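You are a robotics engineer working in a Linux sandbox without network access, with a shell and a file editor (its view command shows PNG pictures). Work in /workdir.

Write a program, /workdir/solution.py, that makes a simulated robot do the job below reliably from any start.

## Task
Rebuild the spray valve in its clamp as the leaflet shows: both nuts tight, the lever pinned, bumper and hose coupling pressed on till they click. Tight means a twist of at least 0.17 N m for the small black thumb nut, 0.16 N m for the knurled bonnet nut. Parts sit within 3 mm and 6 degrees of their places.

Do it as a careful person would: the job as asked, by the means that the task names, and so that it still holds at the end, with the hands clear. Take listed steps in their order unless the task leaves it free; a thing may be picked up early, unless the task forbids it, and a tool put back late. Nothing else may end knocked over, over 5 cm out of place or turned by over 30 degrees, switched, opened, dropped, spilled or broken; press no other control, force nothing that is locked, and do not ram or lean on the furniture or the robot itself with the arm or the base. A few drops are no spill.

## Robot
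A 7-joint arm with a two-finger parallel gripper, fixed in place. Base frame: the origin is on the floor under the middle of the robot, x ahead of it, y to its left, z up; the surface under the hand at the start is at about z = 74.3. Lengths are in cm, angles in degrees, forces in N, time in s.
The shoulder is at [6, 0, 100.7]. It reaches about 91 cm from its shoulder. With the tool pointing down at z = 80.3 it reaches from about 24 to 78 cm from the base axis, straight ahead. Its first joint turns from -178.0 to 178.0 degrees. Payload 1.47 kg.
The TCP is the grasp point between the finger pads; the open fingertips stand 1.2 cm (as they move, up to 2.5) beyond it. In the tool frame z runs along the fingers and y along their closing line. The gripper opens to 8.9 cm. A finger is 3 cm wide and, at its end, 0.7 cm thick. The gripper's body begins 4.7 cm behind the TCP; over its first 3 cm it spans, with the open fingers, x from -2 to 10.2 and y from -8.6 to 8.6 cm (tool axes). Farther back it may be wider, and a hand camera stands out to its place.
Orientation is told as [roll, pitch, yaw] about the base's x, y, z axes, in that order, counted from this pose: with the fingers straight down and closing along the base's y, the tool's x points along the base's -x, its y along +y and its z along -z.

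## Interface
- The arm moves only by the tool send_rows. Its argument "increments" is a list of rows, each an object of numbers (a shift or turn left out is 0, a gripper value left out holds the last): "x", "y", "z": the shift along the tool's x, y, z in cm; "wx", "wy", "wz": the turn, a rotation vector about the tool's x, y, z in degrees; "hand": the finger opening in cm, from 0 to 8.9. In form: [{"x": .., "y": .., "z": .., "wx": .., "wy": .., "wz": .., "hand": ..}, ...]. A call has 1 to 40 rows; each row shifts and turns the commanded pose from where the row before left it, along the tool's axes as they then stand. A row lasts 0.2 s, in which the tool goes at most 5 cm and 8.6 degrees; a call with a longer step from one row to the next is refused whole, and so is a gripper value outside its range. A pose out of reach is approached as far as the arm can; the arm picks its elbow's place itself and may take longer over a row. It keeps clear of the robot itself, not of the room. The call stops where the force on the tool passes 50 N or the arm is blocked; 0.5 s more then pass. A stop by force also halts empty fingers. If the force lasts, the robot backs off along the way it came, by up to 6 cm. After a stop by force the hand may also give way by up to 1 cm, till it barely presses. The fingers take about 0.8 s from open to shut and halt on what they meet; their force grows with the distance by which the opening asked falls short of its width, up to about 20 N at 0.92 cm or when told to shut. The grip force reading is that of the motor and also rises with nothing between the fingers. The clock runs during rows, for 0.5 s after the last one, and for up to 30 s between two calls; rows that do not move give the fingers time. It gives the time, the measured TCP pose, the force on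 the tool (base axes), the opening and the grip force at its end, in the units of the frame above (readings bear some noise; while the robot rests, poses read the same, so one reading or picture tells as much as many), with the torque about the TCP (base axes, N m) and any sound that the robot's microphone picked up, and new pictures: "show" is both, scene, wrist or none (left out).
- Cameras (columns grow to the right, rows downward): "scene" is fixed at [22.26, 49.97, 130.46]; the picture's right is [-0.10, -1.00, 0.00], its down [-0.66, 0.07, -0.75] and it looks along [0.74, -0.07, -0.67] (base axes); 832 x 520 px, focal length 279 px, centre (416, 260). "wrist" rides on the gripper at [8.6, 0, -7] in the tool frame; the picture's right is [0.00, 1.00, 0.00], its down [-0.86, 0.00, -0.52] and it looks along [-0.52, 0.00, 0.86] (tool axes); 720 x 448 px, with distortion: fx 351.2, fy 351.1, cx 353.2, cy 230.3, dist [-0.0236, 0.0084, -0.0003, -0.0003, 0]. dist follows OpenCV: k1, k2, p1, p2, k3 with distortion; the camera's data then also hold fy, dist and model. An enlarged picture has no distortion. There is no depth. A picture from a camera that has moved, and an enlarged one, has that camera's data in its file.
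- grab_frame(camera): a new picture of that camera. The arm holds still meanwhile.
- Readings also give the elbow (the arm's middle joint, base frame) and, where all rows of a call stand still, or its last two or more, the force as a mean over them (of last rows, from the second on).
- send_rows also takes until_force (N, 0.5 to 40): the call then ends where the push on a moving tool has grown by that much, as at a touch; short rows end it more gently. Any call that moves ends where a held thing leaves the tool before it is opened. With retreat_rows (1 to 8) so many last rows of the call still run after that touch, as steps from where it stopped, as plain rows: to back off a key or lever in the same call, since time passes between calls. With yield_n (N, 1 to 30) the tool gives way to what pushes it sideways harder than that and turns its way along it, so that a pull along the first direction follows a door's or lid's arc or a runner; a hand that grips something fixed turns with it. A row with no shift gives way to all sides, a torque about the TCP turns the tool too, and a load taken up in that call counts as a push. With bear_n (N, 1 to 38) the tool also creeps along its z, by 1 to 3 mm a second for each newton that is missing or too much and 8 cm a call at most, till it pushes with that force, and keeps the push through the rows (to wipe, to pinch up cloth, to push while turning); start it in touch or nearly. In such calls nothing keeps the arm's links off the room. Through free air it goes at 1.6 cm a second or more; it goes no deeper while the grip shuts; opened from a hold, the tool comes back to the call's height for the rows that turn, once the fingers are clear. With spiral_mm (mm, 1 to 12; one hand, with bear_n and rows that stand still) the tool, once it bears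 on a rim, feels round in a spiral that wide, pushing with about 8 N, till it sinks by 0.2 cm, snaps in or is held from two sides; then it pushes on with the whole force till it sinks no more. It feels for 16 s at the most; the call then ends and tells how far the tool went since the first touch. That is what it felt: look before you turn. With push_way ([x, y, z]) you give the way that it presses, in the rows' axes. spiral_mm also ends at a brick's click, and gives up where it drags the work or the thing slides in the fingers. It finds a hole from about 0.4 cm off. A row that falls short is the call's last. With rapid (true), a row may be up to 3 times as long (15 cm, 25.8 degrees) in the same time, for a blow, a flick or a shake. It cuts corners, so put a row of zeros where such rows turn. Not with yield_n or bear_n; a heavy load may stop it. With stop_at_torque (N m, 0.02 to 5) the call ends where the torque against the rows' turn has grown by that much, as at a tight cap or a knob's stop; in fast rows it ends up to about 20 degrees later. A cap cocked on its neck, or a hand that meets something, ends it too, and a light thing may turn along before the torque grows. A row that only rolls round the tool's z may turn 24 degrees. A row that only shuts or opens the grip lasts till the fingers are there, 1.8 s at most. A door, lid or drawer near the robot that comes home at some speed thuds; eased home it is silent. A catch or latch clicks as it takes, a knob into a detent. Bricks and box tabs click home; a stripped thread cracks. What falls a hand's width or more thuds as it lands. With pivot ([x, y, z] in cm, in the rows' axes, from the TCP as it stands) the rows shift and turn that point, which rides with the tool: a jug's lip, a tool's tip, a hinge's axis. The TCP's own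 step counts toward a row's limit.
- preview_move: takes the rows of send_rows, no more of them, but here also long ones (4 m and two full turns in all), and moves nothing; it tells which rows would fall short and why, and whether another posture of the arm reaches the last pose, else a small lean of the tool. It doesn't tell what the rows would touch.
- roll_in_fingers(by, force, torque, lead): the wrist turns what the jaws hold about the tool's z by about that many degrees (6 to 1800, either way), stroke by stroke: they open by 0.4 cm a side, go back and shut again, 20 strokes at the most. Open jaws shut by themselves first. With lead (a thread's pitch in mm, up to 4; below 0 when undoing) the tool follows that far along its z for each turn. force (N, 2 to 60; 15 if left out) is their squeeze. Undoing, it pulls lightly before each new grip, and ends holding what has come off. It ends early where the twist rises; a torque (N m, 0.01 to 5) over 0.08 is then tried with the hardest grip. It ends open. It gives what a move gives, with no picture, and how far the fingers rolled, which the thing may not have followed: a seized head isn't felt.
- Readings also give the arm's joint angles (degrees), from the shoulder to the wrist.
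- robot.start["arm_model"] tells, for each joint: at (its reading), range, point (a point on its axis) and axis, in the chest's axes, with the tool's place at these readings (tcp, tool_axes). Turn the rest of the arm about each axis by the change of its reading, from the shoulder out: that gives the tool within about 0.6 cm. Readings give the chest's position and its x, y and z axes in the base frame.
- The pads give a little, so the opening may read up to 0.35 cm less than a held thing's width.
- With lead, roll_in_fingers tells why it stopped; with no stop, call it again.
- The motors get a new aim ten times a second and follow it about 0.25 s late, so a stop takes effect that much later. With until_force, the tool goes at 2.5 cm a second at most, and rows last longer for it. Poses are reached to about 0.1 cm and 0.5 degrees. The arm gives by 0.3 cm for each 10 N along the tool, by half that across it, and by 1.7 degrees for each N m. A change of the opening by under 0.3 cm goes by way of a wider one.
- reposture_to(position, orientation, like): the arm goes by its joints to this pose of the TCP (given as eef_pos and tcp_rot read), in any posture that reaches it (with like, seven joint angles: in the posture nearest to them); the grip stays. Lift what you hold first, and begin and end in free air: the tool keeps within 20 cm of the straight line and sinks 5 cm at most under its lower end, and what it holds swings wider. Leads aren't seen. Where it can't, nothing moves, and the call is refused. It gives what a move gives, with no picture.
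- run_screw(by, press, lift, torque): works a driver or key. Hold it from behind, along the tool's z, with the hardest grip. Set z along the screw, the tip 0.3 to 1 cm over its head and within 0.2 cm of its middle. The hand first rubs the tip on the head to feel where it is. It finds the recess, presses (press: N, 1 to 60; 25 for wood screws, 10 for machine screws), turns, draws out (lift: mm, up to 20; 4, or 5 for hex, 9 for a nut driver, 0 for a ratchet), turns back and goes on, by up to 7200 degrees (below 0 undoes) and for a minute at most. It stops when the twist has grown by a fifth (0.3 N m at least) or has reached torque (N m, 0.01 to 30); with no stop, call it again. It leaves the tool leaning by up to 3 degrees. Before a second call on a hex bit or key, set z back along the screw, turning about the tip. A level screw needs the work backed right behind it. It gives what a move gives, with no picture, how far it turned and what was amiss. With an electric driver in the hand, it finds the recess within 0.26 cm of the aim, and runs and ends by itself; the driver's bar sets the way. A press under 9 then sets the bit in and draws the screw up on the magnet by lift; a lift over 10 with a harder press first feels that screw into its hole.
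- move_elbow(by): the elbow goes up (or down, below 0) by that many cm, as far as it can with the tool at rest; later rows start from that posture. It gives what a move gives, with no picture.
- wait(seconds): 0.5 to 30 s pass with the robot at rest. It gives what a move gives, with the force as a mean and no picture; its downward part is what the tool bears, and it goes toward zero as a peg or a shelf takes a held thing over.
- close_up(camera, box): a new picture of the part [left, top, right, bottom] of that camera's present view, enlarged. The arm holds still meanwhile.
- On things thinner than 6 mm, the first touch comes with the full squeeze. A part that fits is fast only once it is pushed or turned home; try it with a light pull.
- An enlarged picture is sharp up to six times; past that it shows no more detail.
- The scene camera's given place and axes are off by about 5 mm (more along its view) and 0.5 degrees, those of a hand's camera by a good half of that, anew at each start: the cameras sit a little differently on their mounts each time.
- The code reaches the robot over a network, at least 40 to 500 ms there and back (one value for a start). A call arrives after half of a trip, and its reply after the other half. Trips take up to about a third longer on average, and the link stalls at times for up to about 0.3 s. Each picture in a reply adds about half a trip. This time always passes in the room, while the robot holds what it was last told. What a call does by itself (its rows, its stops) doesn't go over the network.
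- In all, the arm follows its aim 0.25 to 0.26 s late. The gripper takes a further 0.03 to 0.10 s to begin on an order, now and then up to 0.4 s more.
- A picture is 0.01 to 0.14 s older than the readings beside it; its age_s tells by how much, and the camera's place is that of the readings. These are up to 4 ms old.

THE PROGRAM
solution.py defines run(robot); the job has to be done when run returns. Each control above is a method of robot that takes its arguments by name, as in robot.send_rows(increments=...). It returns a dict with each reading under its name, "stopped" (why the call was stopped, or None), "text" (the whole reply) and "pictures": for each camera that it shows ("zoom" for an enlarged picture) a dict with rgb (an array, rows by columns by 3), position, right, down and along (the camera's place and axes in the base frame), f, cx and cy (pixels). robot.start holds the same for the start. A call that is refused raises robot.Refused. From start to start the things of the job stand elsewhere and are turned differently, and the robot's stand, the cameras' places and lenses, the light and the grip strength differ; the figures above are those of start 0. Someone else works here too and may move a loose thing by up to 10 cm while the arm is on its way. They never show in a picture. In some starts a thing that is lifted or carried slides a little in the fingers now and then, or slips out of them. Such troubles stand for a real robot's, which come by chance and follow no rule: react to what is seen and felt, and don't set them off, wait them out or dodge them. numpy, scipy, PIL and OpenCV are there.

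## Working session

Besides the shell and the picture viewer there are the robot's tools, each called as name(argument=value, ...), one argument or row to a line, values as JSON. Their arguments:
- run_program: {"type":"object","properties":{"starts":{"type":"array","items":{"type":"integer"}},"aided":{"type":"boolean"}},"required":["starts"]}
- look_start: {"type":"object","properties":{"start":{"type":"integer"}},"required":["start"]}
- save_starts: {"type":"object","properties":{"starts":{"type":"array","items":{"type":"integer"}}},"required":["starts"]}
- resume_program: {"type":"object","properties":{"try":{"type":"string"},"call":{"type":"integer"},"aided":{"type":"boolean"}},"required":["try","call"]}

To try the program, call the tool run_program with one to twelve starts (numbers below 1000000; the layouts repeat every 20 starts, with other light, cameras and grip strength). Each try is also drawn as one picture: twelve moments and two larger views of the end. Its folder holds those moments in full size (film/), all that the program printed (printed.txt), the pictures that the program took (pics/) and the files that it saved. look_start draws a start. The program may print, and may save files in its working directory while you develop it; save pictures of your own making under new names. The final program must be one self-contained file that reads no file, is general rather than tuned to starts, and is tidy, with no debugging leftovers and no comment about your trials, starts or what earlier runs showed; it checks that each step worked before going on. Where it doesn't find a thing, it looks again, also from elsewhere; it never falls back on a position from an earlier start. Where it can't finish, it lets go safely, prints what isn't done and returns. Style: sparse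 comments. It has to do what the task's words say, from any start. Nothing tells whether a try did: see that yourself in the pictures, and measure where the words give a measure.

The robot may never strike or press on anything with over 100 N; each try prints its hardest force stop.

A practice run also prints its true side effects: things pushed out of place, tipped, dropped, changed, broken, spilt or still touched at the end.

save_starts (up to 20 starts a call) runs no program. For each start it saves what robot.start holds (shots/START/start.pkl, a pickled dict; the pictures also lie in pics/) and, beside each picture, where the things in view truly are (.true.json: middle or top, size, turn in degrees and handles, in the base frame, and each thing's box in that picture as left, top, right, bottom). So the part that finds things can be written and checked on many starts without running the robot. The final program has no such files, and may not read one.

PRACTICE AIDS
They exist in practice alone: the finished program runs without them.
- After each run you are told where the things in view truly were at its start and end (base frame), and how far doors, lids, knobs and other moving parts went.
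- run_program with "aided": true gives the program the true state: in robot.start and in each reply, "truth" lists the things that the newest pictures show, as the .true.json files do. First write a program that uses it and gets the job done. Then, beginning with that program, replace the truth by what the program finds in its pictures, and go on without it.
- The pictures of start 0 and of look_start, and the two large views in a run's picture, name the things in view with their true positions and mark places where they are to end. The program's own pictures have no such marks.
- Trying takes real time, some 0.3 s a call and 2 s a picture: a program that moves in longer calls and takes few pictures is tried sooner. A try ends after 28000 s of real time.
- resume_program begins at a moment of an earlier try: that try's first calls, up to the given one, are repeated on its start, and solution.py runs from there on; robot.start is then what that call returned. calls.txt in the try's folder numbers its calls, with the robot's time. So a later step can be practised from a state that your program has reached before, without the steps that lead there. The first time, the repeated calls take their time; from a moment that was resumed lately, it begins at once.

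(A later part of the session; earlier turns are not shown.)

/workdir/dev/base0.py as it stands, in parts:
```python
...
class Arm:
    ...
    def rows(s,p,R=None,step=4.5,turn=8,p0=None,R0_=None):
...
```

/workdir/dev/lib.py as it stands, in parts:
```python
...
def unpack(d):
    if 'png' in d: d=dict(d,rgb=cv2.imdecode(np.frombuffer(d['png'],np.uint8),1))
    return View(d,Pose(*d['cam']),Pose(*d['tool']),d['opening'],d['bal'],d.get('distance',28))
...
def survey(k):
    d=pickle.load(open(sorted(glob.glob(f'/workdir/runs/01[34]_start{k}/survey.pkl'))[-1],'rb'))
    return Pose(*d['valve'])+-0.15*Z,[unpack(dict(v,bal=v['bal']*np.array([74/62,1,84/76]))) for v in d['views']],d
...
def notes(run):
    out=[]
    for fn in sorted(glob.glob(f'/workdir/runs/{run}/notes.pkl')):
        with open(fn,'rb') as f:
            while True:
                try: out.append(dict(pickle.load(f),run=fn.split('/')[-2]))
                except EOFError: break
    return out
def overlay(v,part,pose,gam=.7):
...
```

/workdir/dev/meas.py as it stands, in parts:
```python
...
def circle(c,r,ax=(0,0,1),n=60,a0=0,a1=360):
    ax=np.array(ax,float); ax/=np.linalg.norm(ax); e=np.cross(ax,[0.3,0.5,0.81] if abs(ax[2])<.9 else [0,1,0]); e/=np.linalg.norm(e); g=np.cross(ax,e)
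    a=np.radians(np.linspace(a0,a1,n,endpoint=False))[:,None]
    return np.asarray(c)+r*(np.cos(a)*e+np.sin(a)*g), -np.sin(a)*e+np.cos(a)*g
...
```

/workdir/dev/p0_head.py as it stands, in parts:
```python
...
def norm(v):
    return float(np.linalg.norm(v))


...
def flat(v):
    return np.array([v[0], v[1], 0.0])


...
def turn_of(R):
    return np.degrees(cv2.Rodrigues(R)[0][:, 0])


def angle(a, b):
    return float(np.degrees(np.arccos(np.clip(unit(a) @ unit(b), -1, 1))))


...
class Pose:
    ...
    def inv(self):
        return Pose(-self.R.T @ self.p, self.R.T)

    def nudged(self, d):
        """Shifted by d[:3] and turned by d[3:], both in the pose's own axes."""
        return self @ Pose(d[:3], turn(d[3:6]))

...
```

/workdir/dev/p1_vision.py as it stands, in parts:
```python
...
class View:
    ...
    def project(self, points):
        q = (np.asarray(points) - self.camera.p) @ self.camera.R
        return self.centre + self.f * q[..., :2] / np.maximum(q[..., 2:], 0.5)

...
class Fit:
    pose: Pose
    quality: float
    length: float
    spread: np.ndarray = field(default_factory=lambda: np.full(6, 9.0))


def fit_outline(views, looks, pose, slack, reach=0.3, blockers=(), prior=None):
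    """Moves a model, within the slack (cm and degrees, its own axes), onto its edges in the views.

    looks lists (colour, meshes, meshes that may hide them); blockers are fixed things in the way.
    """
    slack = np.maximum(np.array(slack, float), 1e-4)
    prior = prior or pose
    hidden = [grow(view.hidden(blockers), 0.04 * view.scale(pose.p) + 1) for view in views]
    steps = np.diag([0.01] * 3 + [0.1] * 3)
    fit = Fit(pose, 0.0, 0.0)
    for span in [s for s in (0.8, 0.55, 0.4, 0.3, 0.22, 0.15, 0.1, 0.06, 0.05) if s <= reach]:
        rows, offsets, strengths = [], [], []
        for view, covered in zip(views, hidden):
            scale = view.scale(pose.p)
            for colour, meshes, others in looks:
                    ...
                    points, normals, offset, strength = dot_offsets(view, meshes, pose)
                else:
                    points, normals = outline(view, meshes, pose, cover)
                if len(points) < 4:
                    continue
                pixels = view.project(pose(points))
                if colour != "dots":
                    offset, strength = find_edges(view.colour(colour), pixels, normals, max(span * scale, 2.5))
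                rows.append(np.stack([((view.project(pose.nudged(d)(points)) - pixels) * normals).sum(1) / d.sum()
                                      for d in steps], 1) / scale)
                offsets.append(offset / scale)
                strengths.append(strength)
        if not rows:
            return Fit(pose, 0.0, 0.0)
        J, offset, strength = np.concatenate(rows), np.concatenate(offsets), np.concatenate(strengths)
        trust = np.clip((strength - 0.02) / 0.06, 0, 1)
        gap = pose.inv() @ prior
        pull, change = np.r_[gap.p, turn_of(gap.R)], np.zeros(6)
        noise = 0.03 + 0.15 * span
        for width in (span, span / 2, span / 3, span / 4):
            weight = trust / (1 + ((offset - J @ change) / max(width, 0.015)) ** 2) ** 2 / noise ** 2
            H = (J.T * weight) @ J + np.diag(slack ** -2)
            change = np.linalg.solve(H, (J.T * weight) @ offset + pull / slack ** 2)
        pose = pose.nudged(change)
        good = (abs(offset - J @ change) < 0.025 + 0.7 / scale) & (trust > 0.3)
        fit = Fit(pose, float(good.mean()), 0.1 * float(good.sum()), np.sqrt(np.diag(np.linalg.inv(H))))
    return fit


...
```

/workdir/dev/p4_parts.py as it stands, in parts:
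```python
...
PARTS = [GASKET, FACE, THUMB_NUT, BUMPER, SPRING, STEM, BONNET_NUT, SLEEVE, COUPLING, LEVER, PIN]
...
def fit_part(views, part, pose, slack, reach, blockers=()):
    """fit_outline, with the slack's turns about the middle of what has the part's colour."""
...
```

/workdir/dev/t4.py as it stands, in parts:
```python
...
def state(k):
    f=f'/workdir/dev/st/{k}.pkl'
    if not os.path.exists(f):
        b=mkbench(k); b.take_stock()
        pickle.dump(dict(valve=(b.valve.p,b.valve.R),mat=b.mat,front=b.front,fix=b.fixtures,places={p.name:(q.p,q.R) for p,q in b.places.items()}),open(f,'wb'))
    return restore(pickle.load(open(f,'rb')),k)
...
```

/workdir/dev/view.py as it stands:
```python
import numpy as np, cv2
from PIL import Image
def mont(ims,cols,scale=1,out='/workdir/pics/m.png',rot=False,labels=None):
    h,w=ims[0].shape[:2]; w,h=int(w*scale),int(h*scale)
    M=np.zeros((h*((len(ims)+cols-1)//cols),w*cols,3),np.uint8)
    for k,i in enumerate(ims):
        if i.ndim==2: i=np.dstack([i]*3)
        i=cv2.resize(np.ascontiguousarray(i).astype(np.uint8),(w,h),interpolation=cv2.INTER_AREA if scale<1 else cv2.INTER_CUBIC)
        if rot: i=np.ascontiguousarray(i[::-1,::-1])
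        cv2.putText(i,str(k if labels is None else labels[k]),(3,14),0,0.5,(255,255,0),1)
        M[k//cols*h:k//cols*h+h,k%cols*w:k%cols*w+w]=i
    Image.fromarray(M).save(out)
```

View /workdir/pics/m.png

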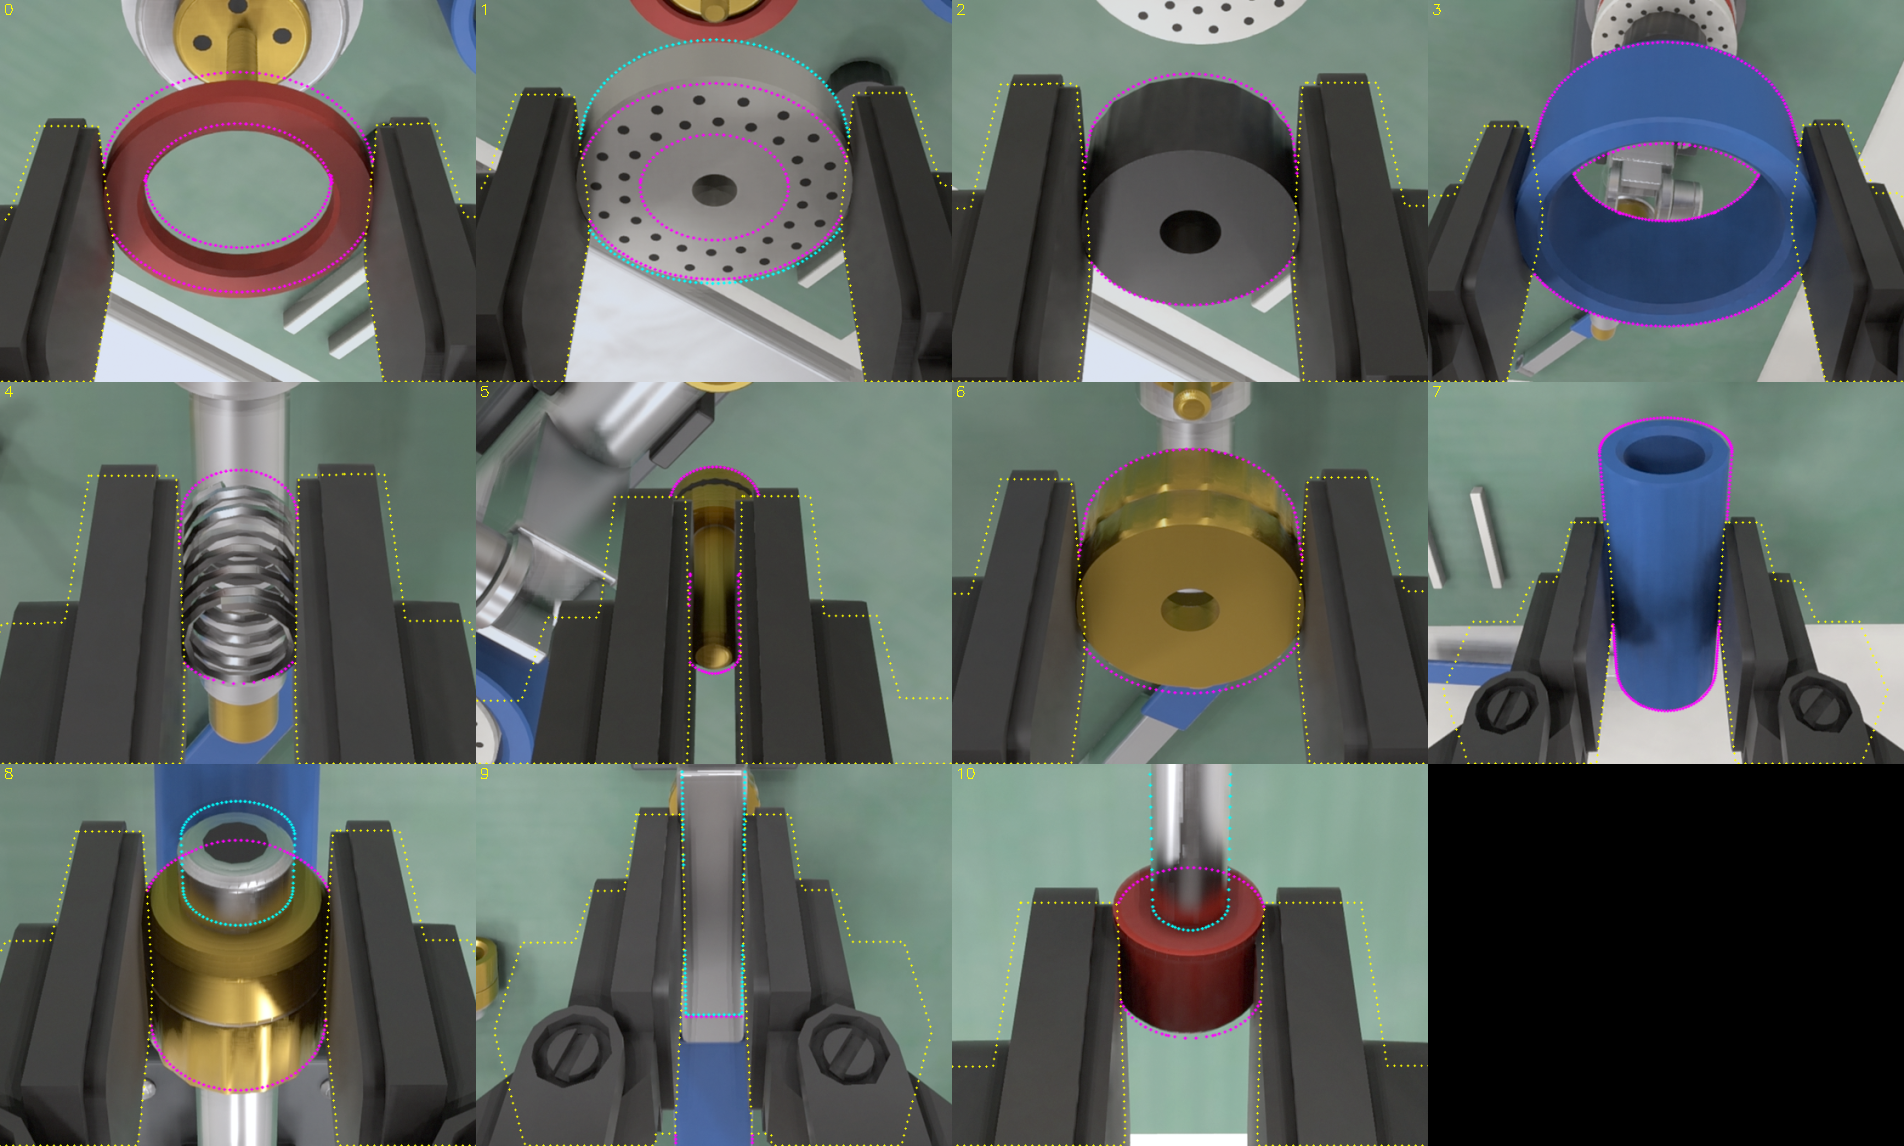

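```bash
cd /workdir/dev; OPENBLAS_NUM_THREADS=1 timeout 560 python3 t4.py > /tmp/t4.txt; grep X /tmp/t4.txt; cat > t6.py <<'EOF'
from t4 import *
cases=[a.split(':') for a in sys.argv[1:]]; ims=[]
for k,i in cases:
    k=int(k); part=PARTS[int(i)]; b=state(k); pose=b.places[part]
    _,views,_=survey(k)
    c=pose(part.centre); v=min(views,key=lambda v:norm(v.project(c)-v.centre))
    im=(255*(v.rgb.clip(0,255)/255.)**.7).astype(np.uint8); q=v.project(c)
    im=cv2.warpAffine(im,np.array([[2,0,220-2*q[0]],[0,2,220-2*q[1]]]),(440,440))
    for p in v.project(b.fixtures[b.fixtures[:,2]<b.valve.p[2]+.1]): cv2.circle(im,tuple(((p-q)*2+220).astype(int).tolist()),1,(255,0,255),-1)
    ims.append(im); print(k,part.name,b.valve.inv()(c).round(1),round(norm(flat(c-b.arm.shoulder))),round(angle(pose.axis,Z)))
mont(ims,5,.8,labels=sys.argv[1:])
EOF
python3 t6.py 0:0 0:6 1:0 6:2 6:9 8:5 11:6 12:9 16:2 18:5 19:5 12:5 1:4 16:4 18:0
```

```text
0: 2.7 0.9 3.9 1.0 1.8 2.5(stem 10/10) bonnet X 0.6 1.4(coupli 5/5) 0.7 1.9(pin 10/0) t2.4
3: 2.1 2.3(spray  5/5) 3.3 1.0 1.8 1.8(stem 5/5) bonnet X 0.5 1.0 3.8(lever 25/25) 1.5 t2.2
6: 3.0(gasket 10/10) 0.9 thumb  X 1.0 1.8 1.7 bonnet X 0.5 1.0 lever X none t0.3
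8: 1.9 2.8(spray  15/15) 1.1 1.0 2.3 stem X 1.6 1.0(sleeve 0/10) 1.5(coupli 0/10) 2.2 1.3 t1.4
9: 2.4(gasket 5/5) 2.3(spray  10/10) 5.4(thumb  0/0) 1.0 7.2(spring 50/50) 2.7(stem 10/10) 1.5 1.4(sleeve 5/11) 1.5(coupli 0/10) lever X 1.3 t2.4
11: 3.4 2.6(spray  10/10) 2.1 1.4 2.7(spring 5/5) 2.3(stem 5/5) bonnet X 0.6 1.6 0.8 1.9(pin 10/0) t1.6
12: 1.6 1.5 2.2 4.4(bumper 25/25) 2.3 7.3(stem 55/55) 3.2 1.0(sleeve 0/10) 1.5(coupli 0/10) lever X 1.3 t1.4
13: 1.9 0.9 3.2 1.9(bumper 5/5) spring X 2.8(stem 10/10) 2.5 1.4(sleeve 5/11) 1.5(coupli 0/10) 8.0(lever 45/45) 1.3 t2.1
14: 2.3(gasket 4/5) 4.3(spray  5/5) 1.6 2.0(bumper 5/5) 2.5(spring 5/5) 1.1 1.7 1.0(sleeve 0/10) 1.5(coupli 0/10) lever X 1.3 t1.9
16: 2.5(gasket 5/5) 0.9 thumb  X 1.0 5.3(spring 10/10) 1.1 2.1 0.5 1.0 1.7(lever 5/5) none t0.2
19: 4.6(gasket 13/30) 2.5(spray  10/10) 1.2 2.2(bumper 10/10) 1.8 stem X 2.6 0.8 1.0 2.4 1.3 t2.0
0 gasket [-6.  -6.1  0.3] 47 1
0 bonnet nut [ 0.4 -4.6  0.8] 48 13
1 gasket [  1.6 -10.2   0.3] 50 1
6 thumb nut [ -3.2 -22.3   0.3] 30 6
6 lever [12.1 -3.9  1.1] 53 3
8 stem [1.9 4.1 1.6] 72 2
11 bonnet nut [13.  -2.7  0.7] 51 4
12 lever [16.5  5.1  1.1] 74 1
16 thumb nut [ -6.4 -23.7   0.2] 28 3
18 stem [-0.9  3.3  1.5] 59 1
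19 stem [17.7 -1.9  1.4] 63 3
12 stem [ 0.6 -4.   1.5] 64 3
1 spring [ 1.2 -5.   1. ] 55 2
16 spring [20.5 -2.1  1.1] 59 5
18 gasket [-4.2 -6.7  0.3] 50 1
```

View /workdir/pics/m.png

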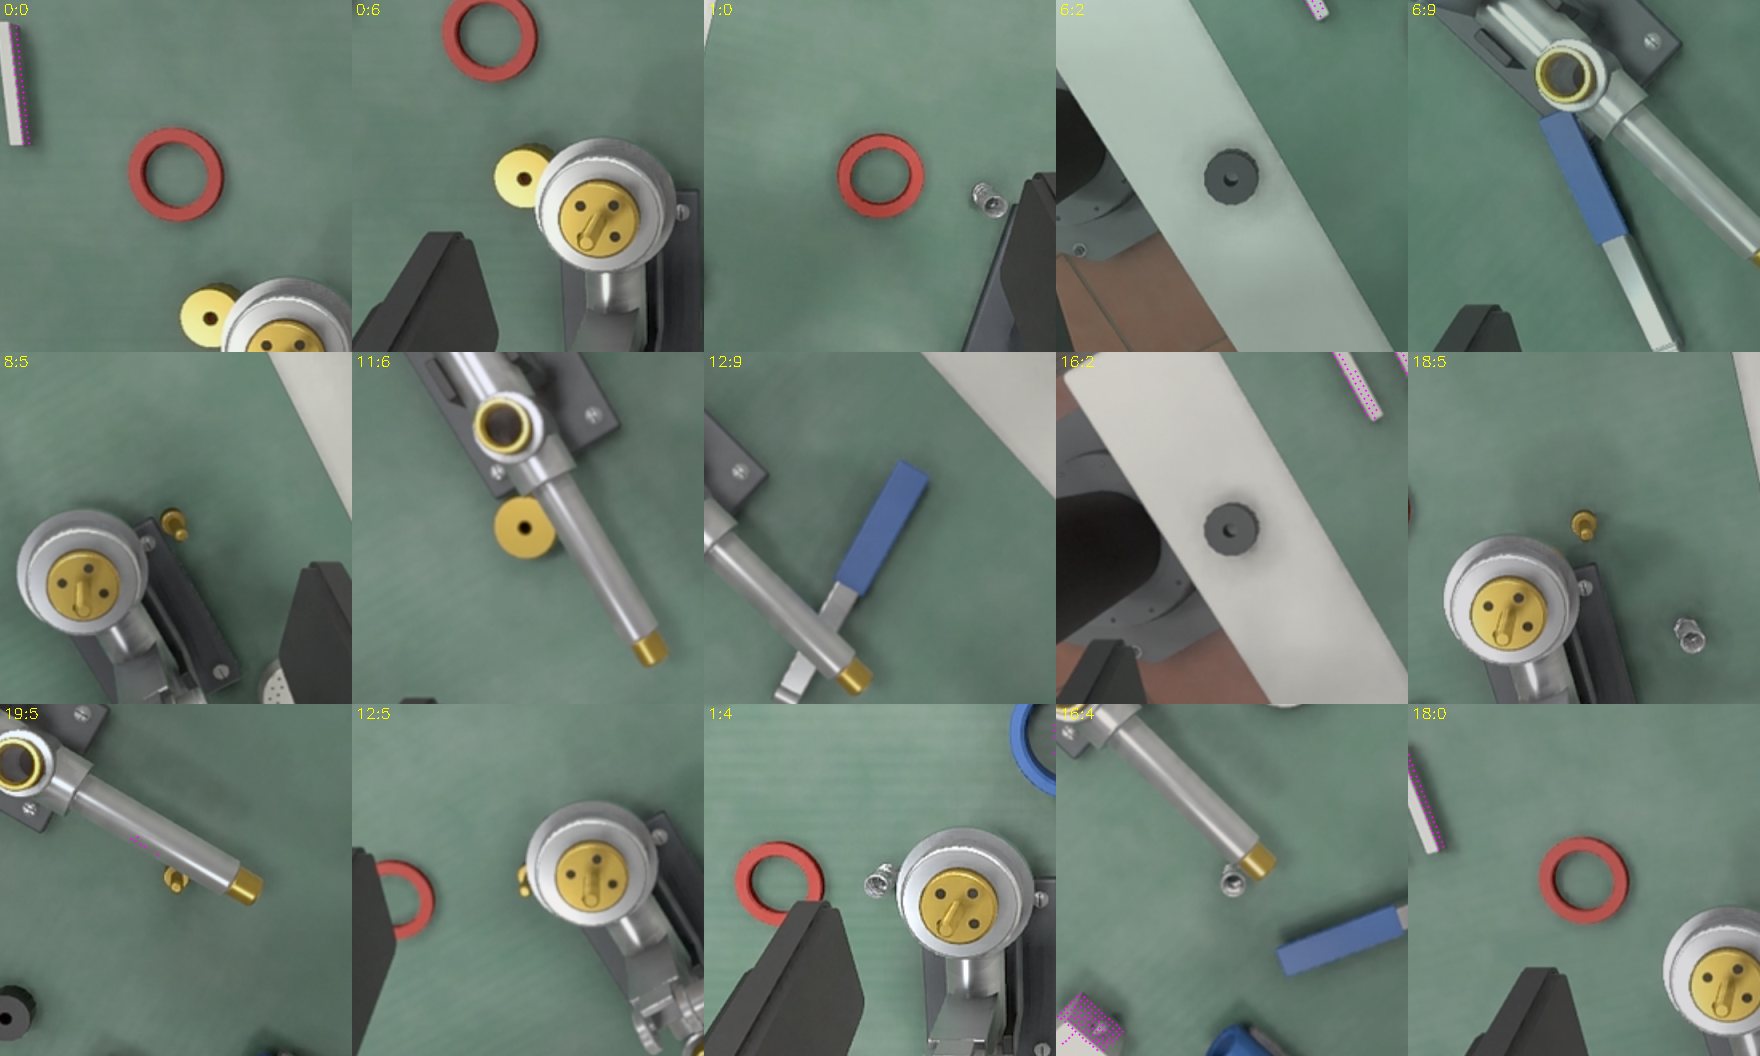

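```bash
cd /workdir/dev; python3 - <<'EOF'
s=open('p1_vision.py').read()
s=s.replace('''    spread: np.ndarray = field(default_factory=lambda: np.full(6, 9.0))
''','''    swell: float = 0.0
''')
s=s.replace("slack = np.maximum(np.array(slack, float), 1e-4)\n    prior = prior or pose","slack, prior = np.maximum(np.r_[slack, 0.015], 1e-4), pose")
s=s.replace("reach=0.3, blockers=(), prior=None):","reach=0.3, blockers=()):")
s=s.replace('''    looks lists (colour, meshes, meshes that may hide them); blockers are fixed things in the way.
''','''    looks lists (colour, meshes, meshes that may hide them); blockers are fixed things in the way.
    A seventh unknown lets all edges lie a little outside or inside the model.
''')
s=s.replace('''                rows.append(np.stack([((view.project(pose.nudged(d)(points)) - pixels) * normals).sum(1) / d.sum()
                                      for d in steps], 1) / scale)''','''                slopes = [((view.project(pose.nudged(d)(points)) - pixels) * normals).sum(1) / d.sum() for d in steps]
                rows.append(np.c_[np.stack(slopes, 1) / scale, np.full(len(points), colour != "dots")])''')
s=s.replace("pull, change = np.r_[gap.p, turn_of(gap.R)], np.zeros(6)","pull, change = np.r_[gap.p, turn_of(gap.R), 0], np.zeros(7)")
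s=s.replace("np.sqrt(np.diag(np.linalg.inv(H))))","change[6])")
s=s.replace("pose = pose.nudged(change)","pose = pose.nudged(change)")
open('p1_vision.py','w').write(s)
EOF
grep -n "spread" p*.py; cat > t7.py <<'EOF'
from lib import *
# residual map of the in-hand outlines: zoomed overlays of fitted poses
ns=notes('020_start*')+notes('021_start7'); ims=[]
for i in sys.argv[1:]:
    part=PARTS[int(i)]
    h=[n for n in ns if n['part']==part.name and n['tag']=='held']
    out=[]
    for k,n in enumerate(h):
        v=unpack(n['view']); g=Pose(*n['guess'])
        fit=fit_part([v],part,g,[.15,.03,.1,.5,3,.5],.3); d=g.inv()@fit.pose; c=g.inv()(fit.pose(part.centre))-part.centre
        out.append(f"{c[0]*100:.0f},{c[2]*100:.0f} r{turn_of(d.R)[1]:.1f} s{fit.swell*100:.1f} q{fit.quality*10:.0f}")
        if k in (2,10): ims.append(overlay(v,part,fit.pose)[:,80:640])
    print(part.name,' | '.join(out))
mont(ims,4,.85)
EOF
python3 t7.py 0 2 3 4 5 6 7 8 10
```

```text
p1_vision.py:236:        spread = np.sqrt(np.maximum(np.linalg.eigvalsh(np.cov(pixels.T)), 1e-3)) * 2
p1_vision.py:237:        if 0.75 < spread[1] / size < 1.45 and len(pixels) > 0.93 * np.pi * spread.prod():
gasket 9,-3 r-1.8 s-0.0 q5 | 9,1 r-1.6 s-0.5 q5 | 8,1 r-1.4 s-0.0 q6 | 19,9 r-3.4 s-0.1 q6 | 7,2 r-0.5 s-0.3 q8 | 2,6 r-0.5 s-0.8 q6 | 3,6 r-0.6 s-1.0 q7 | 2,6 r-0.8 s-0.4 q6 | 7,7 r0.2 s0.1 q9 | 9,6 r-0.1 s-1.3 q8 | 8,7 r-0.0 s-1.4 q8 | 8,6 r-0.3 s-1.3 q7 | 13,-0 r-0.1 s0.2 q4 | 13,3 r-1.0 s0.5 q4 | 11,1 r-0.4 s0.2 q4 | 9,5 r-0.0 s0.3 q3
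thumb nut 1,-0 r-0.8 s-0.2 q8 | 7,-3 r1.0 s-1.0 q8 | 8,-4 r0.7 s-1.1 q9 | 8,-4 r0.5 s-1.1 q9 | 4,-3 r0.2 s-0.6 q8 | 5,-3 r1.0 s-0.8 q8 | 6,-4 r0.8 s-0.9 q9 | 6,-4 r0.4 s-0.9 q8 | 5,-2 r0.1 s-0.6 q7 | 7,-3 r0.4 s-0.8 q9 | 7,-3 r0.6 s-0.8 q9 | 7,-3 r0.1 s-0.9 q9 | -1,-0 r-0.6 s0.0 q7 | 6,-3 r1.1 s-0.8 q9 | 6,-3 r1.0 s-0.8 q9 | 5,-3 r0.7 s-0.8 q9
bumper -4,-1 r0.2 s0.4 q8 | -7,-1 r-0.0 s-0.3 q8 | -8,-1 r0.2 s-1.4 q8 | -8,-0 r0.6 s-1.0 q6 | -9,2 r-0.0 s0.1 q8 | -11,4 r-0.1 s-1.0 q8 | -11,6 r-0.1 s-1.4 q7 | -13,9 r0.4 s-1.5 q7 | -6,3 r-0.1 s0.2 q9 | -7,5 r-0.2 s-0.5 q8 | -8,5 r-0.1 s-1.0 q8 | -8,6 r-0.1 s-0.8 q8 | -3,0 r0.2 s-0.2 q8 | -3,2 r-0.0 s-1.9 q8 | -2,1 r0.2 s-1.7 q7 | -1,-0 r0.1 s-1.2 q7
spring 9,1 r-1.5 s-0.8 q5 | 7,1 r-0.9 s-0.4 q3 | 6,1 r-0.9 s-0.4 q2 | 1,1 r0.0 s0.0 q3 | 7,-6 r-3.7 s-1.9 q7 | 6,1 r-0.6 s-0.3 q3 | 7,3 r-0.2 s-0.1 q4 | -4,-2 r-0.1 s-0.1 q2 | -2,5 r1.8 s1.2 q6 | 7,-0 r-1.3 s-0.7 q3 | 14,6 r-0.1 s-0.0 q3 | 5,0 r-0.8 s-0.4 q2 | -3,-2 r-0.1 s-0.1 q4 | 7,2 r-0.4 s-0.2 q3 | 0,-3 r-0.9 s-0.5 q3 | -3,-2 r-0.1 s-0.1 q2
stem 3,0 r-0.8 s-0.3 q8 | 4,0 r-1.1 s-0.4 q9 | 5,1 r-0.6 s-0.2 q9 | 6,1 r-1.1 s-0.3 q9 | 5,1 r-1.0 s-0.3 q9 | 4,1 r-0.3 s-0.1 q8 | -1,-0 r-0.3 s-0.0 q8 | 0,-0 r-0.9 s-0.2 q8 | -2,-2 r-1.5 s-0.3 q10 | -2,-2 r-1.5 s-0.3 q10 | -2,-2 r-1.8 s-0.3 q9 | -4,-2 r-0.7 s-0.2 q7 | -1,-2 r-0.9 s-0.3 q8 | -1,-2 r-1.1 s-0.3 q9 | -1,-2 r-1.2 s-0.4 q9 | -1,-2 r-1.1 s-0.5 q9 | 1,-1 r-1.5 s-0.3 q8 | 1,-1 r-1.2 s-0.3 q9 | 1,-1 r-1.3 s-0.3 q9 | 1,-1 r-1.1 s-0.3 q9
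bonnet nut 19,-1 r3.2 s-1.2 q7 | 19,-1 r3.4 s-1.2 q6 | 18,1 r3.5 s-0.8 q6 | 9,2 r0.4 s-0.3 q4 | 9,-1 r1.8 s-0.6 q7 | 11,-5 r1.6 s-1.2 q6 | 12,-5 r2.0 s-1.3 q7 | 3,-2 r0.4 s-0.4 q4 | 2,-6 r1.1 s-0.9 q6 | 2,-7 r1.3 s-1.1 q7 | 2,-7 r1.8 s-1.0 q7 | -2,-6 r0.2 s-0.7 q5 | 5,-6 r1.7 s-1.1 q7 | 7,-7 r1.2 s-1.3 q7 | 6,-5 r2.3 s-1.0 q6 | -2,-4 r0.0 s-0.5 q5
sleeve 0,4 r0.3 s-0.5 q7 | 1,5 r0.2 s-0.8 q6 | 1,5 r0.7 s-1.0 q6 | 2,7 r0.7 s-0.4 q7
coupling 0,-0 r0.2 s-0.1 q8 | 1,1 r0.2 s0.2 q8 | 4,-1 r-0.1 s0.1 q7 | 8,-4 r-0.2 s-0.1 q0
pin 4,-4 r0.0 s0.5 q9 | 5,-3 r0.0 s0.1 q10 | 4,-4 r0.1 s0.3 q10 | 5,-3 r0.0 s0.2 q10
```

```bash
cd /workdir/dev; cat > t8.py <<'EOF'
from lib import *
ns=notes('020_start*'); ims=[]
for i,ks in ((0,(5,12,14)),(4,(4,9,13)),(6,(5,9,13))):
    part=PARTS[i]
    h=[n for n in ns if n['part']==part.name and n['tag']=='held']
    for k in ks:
        n=h[k]; v=unpack(n['view']); g=Pose(*n['guess'])
        fit=fit_part([v],part,g,[.15,.03,.1,.5,3,.5],.3)
        ims.append(overlay(v,part,fit.pose if i!=4 else g)[:,130:590])
mont(ims,3,1.15)
EOF
python3 t8.py
```

```text
(no output)
```

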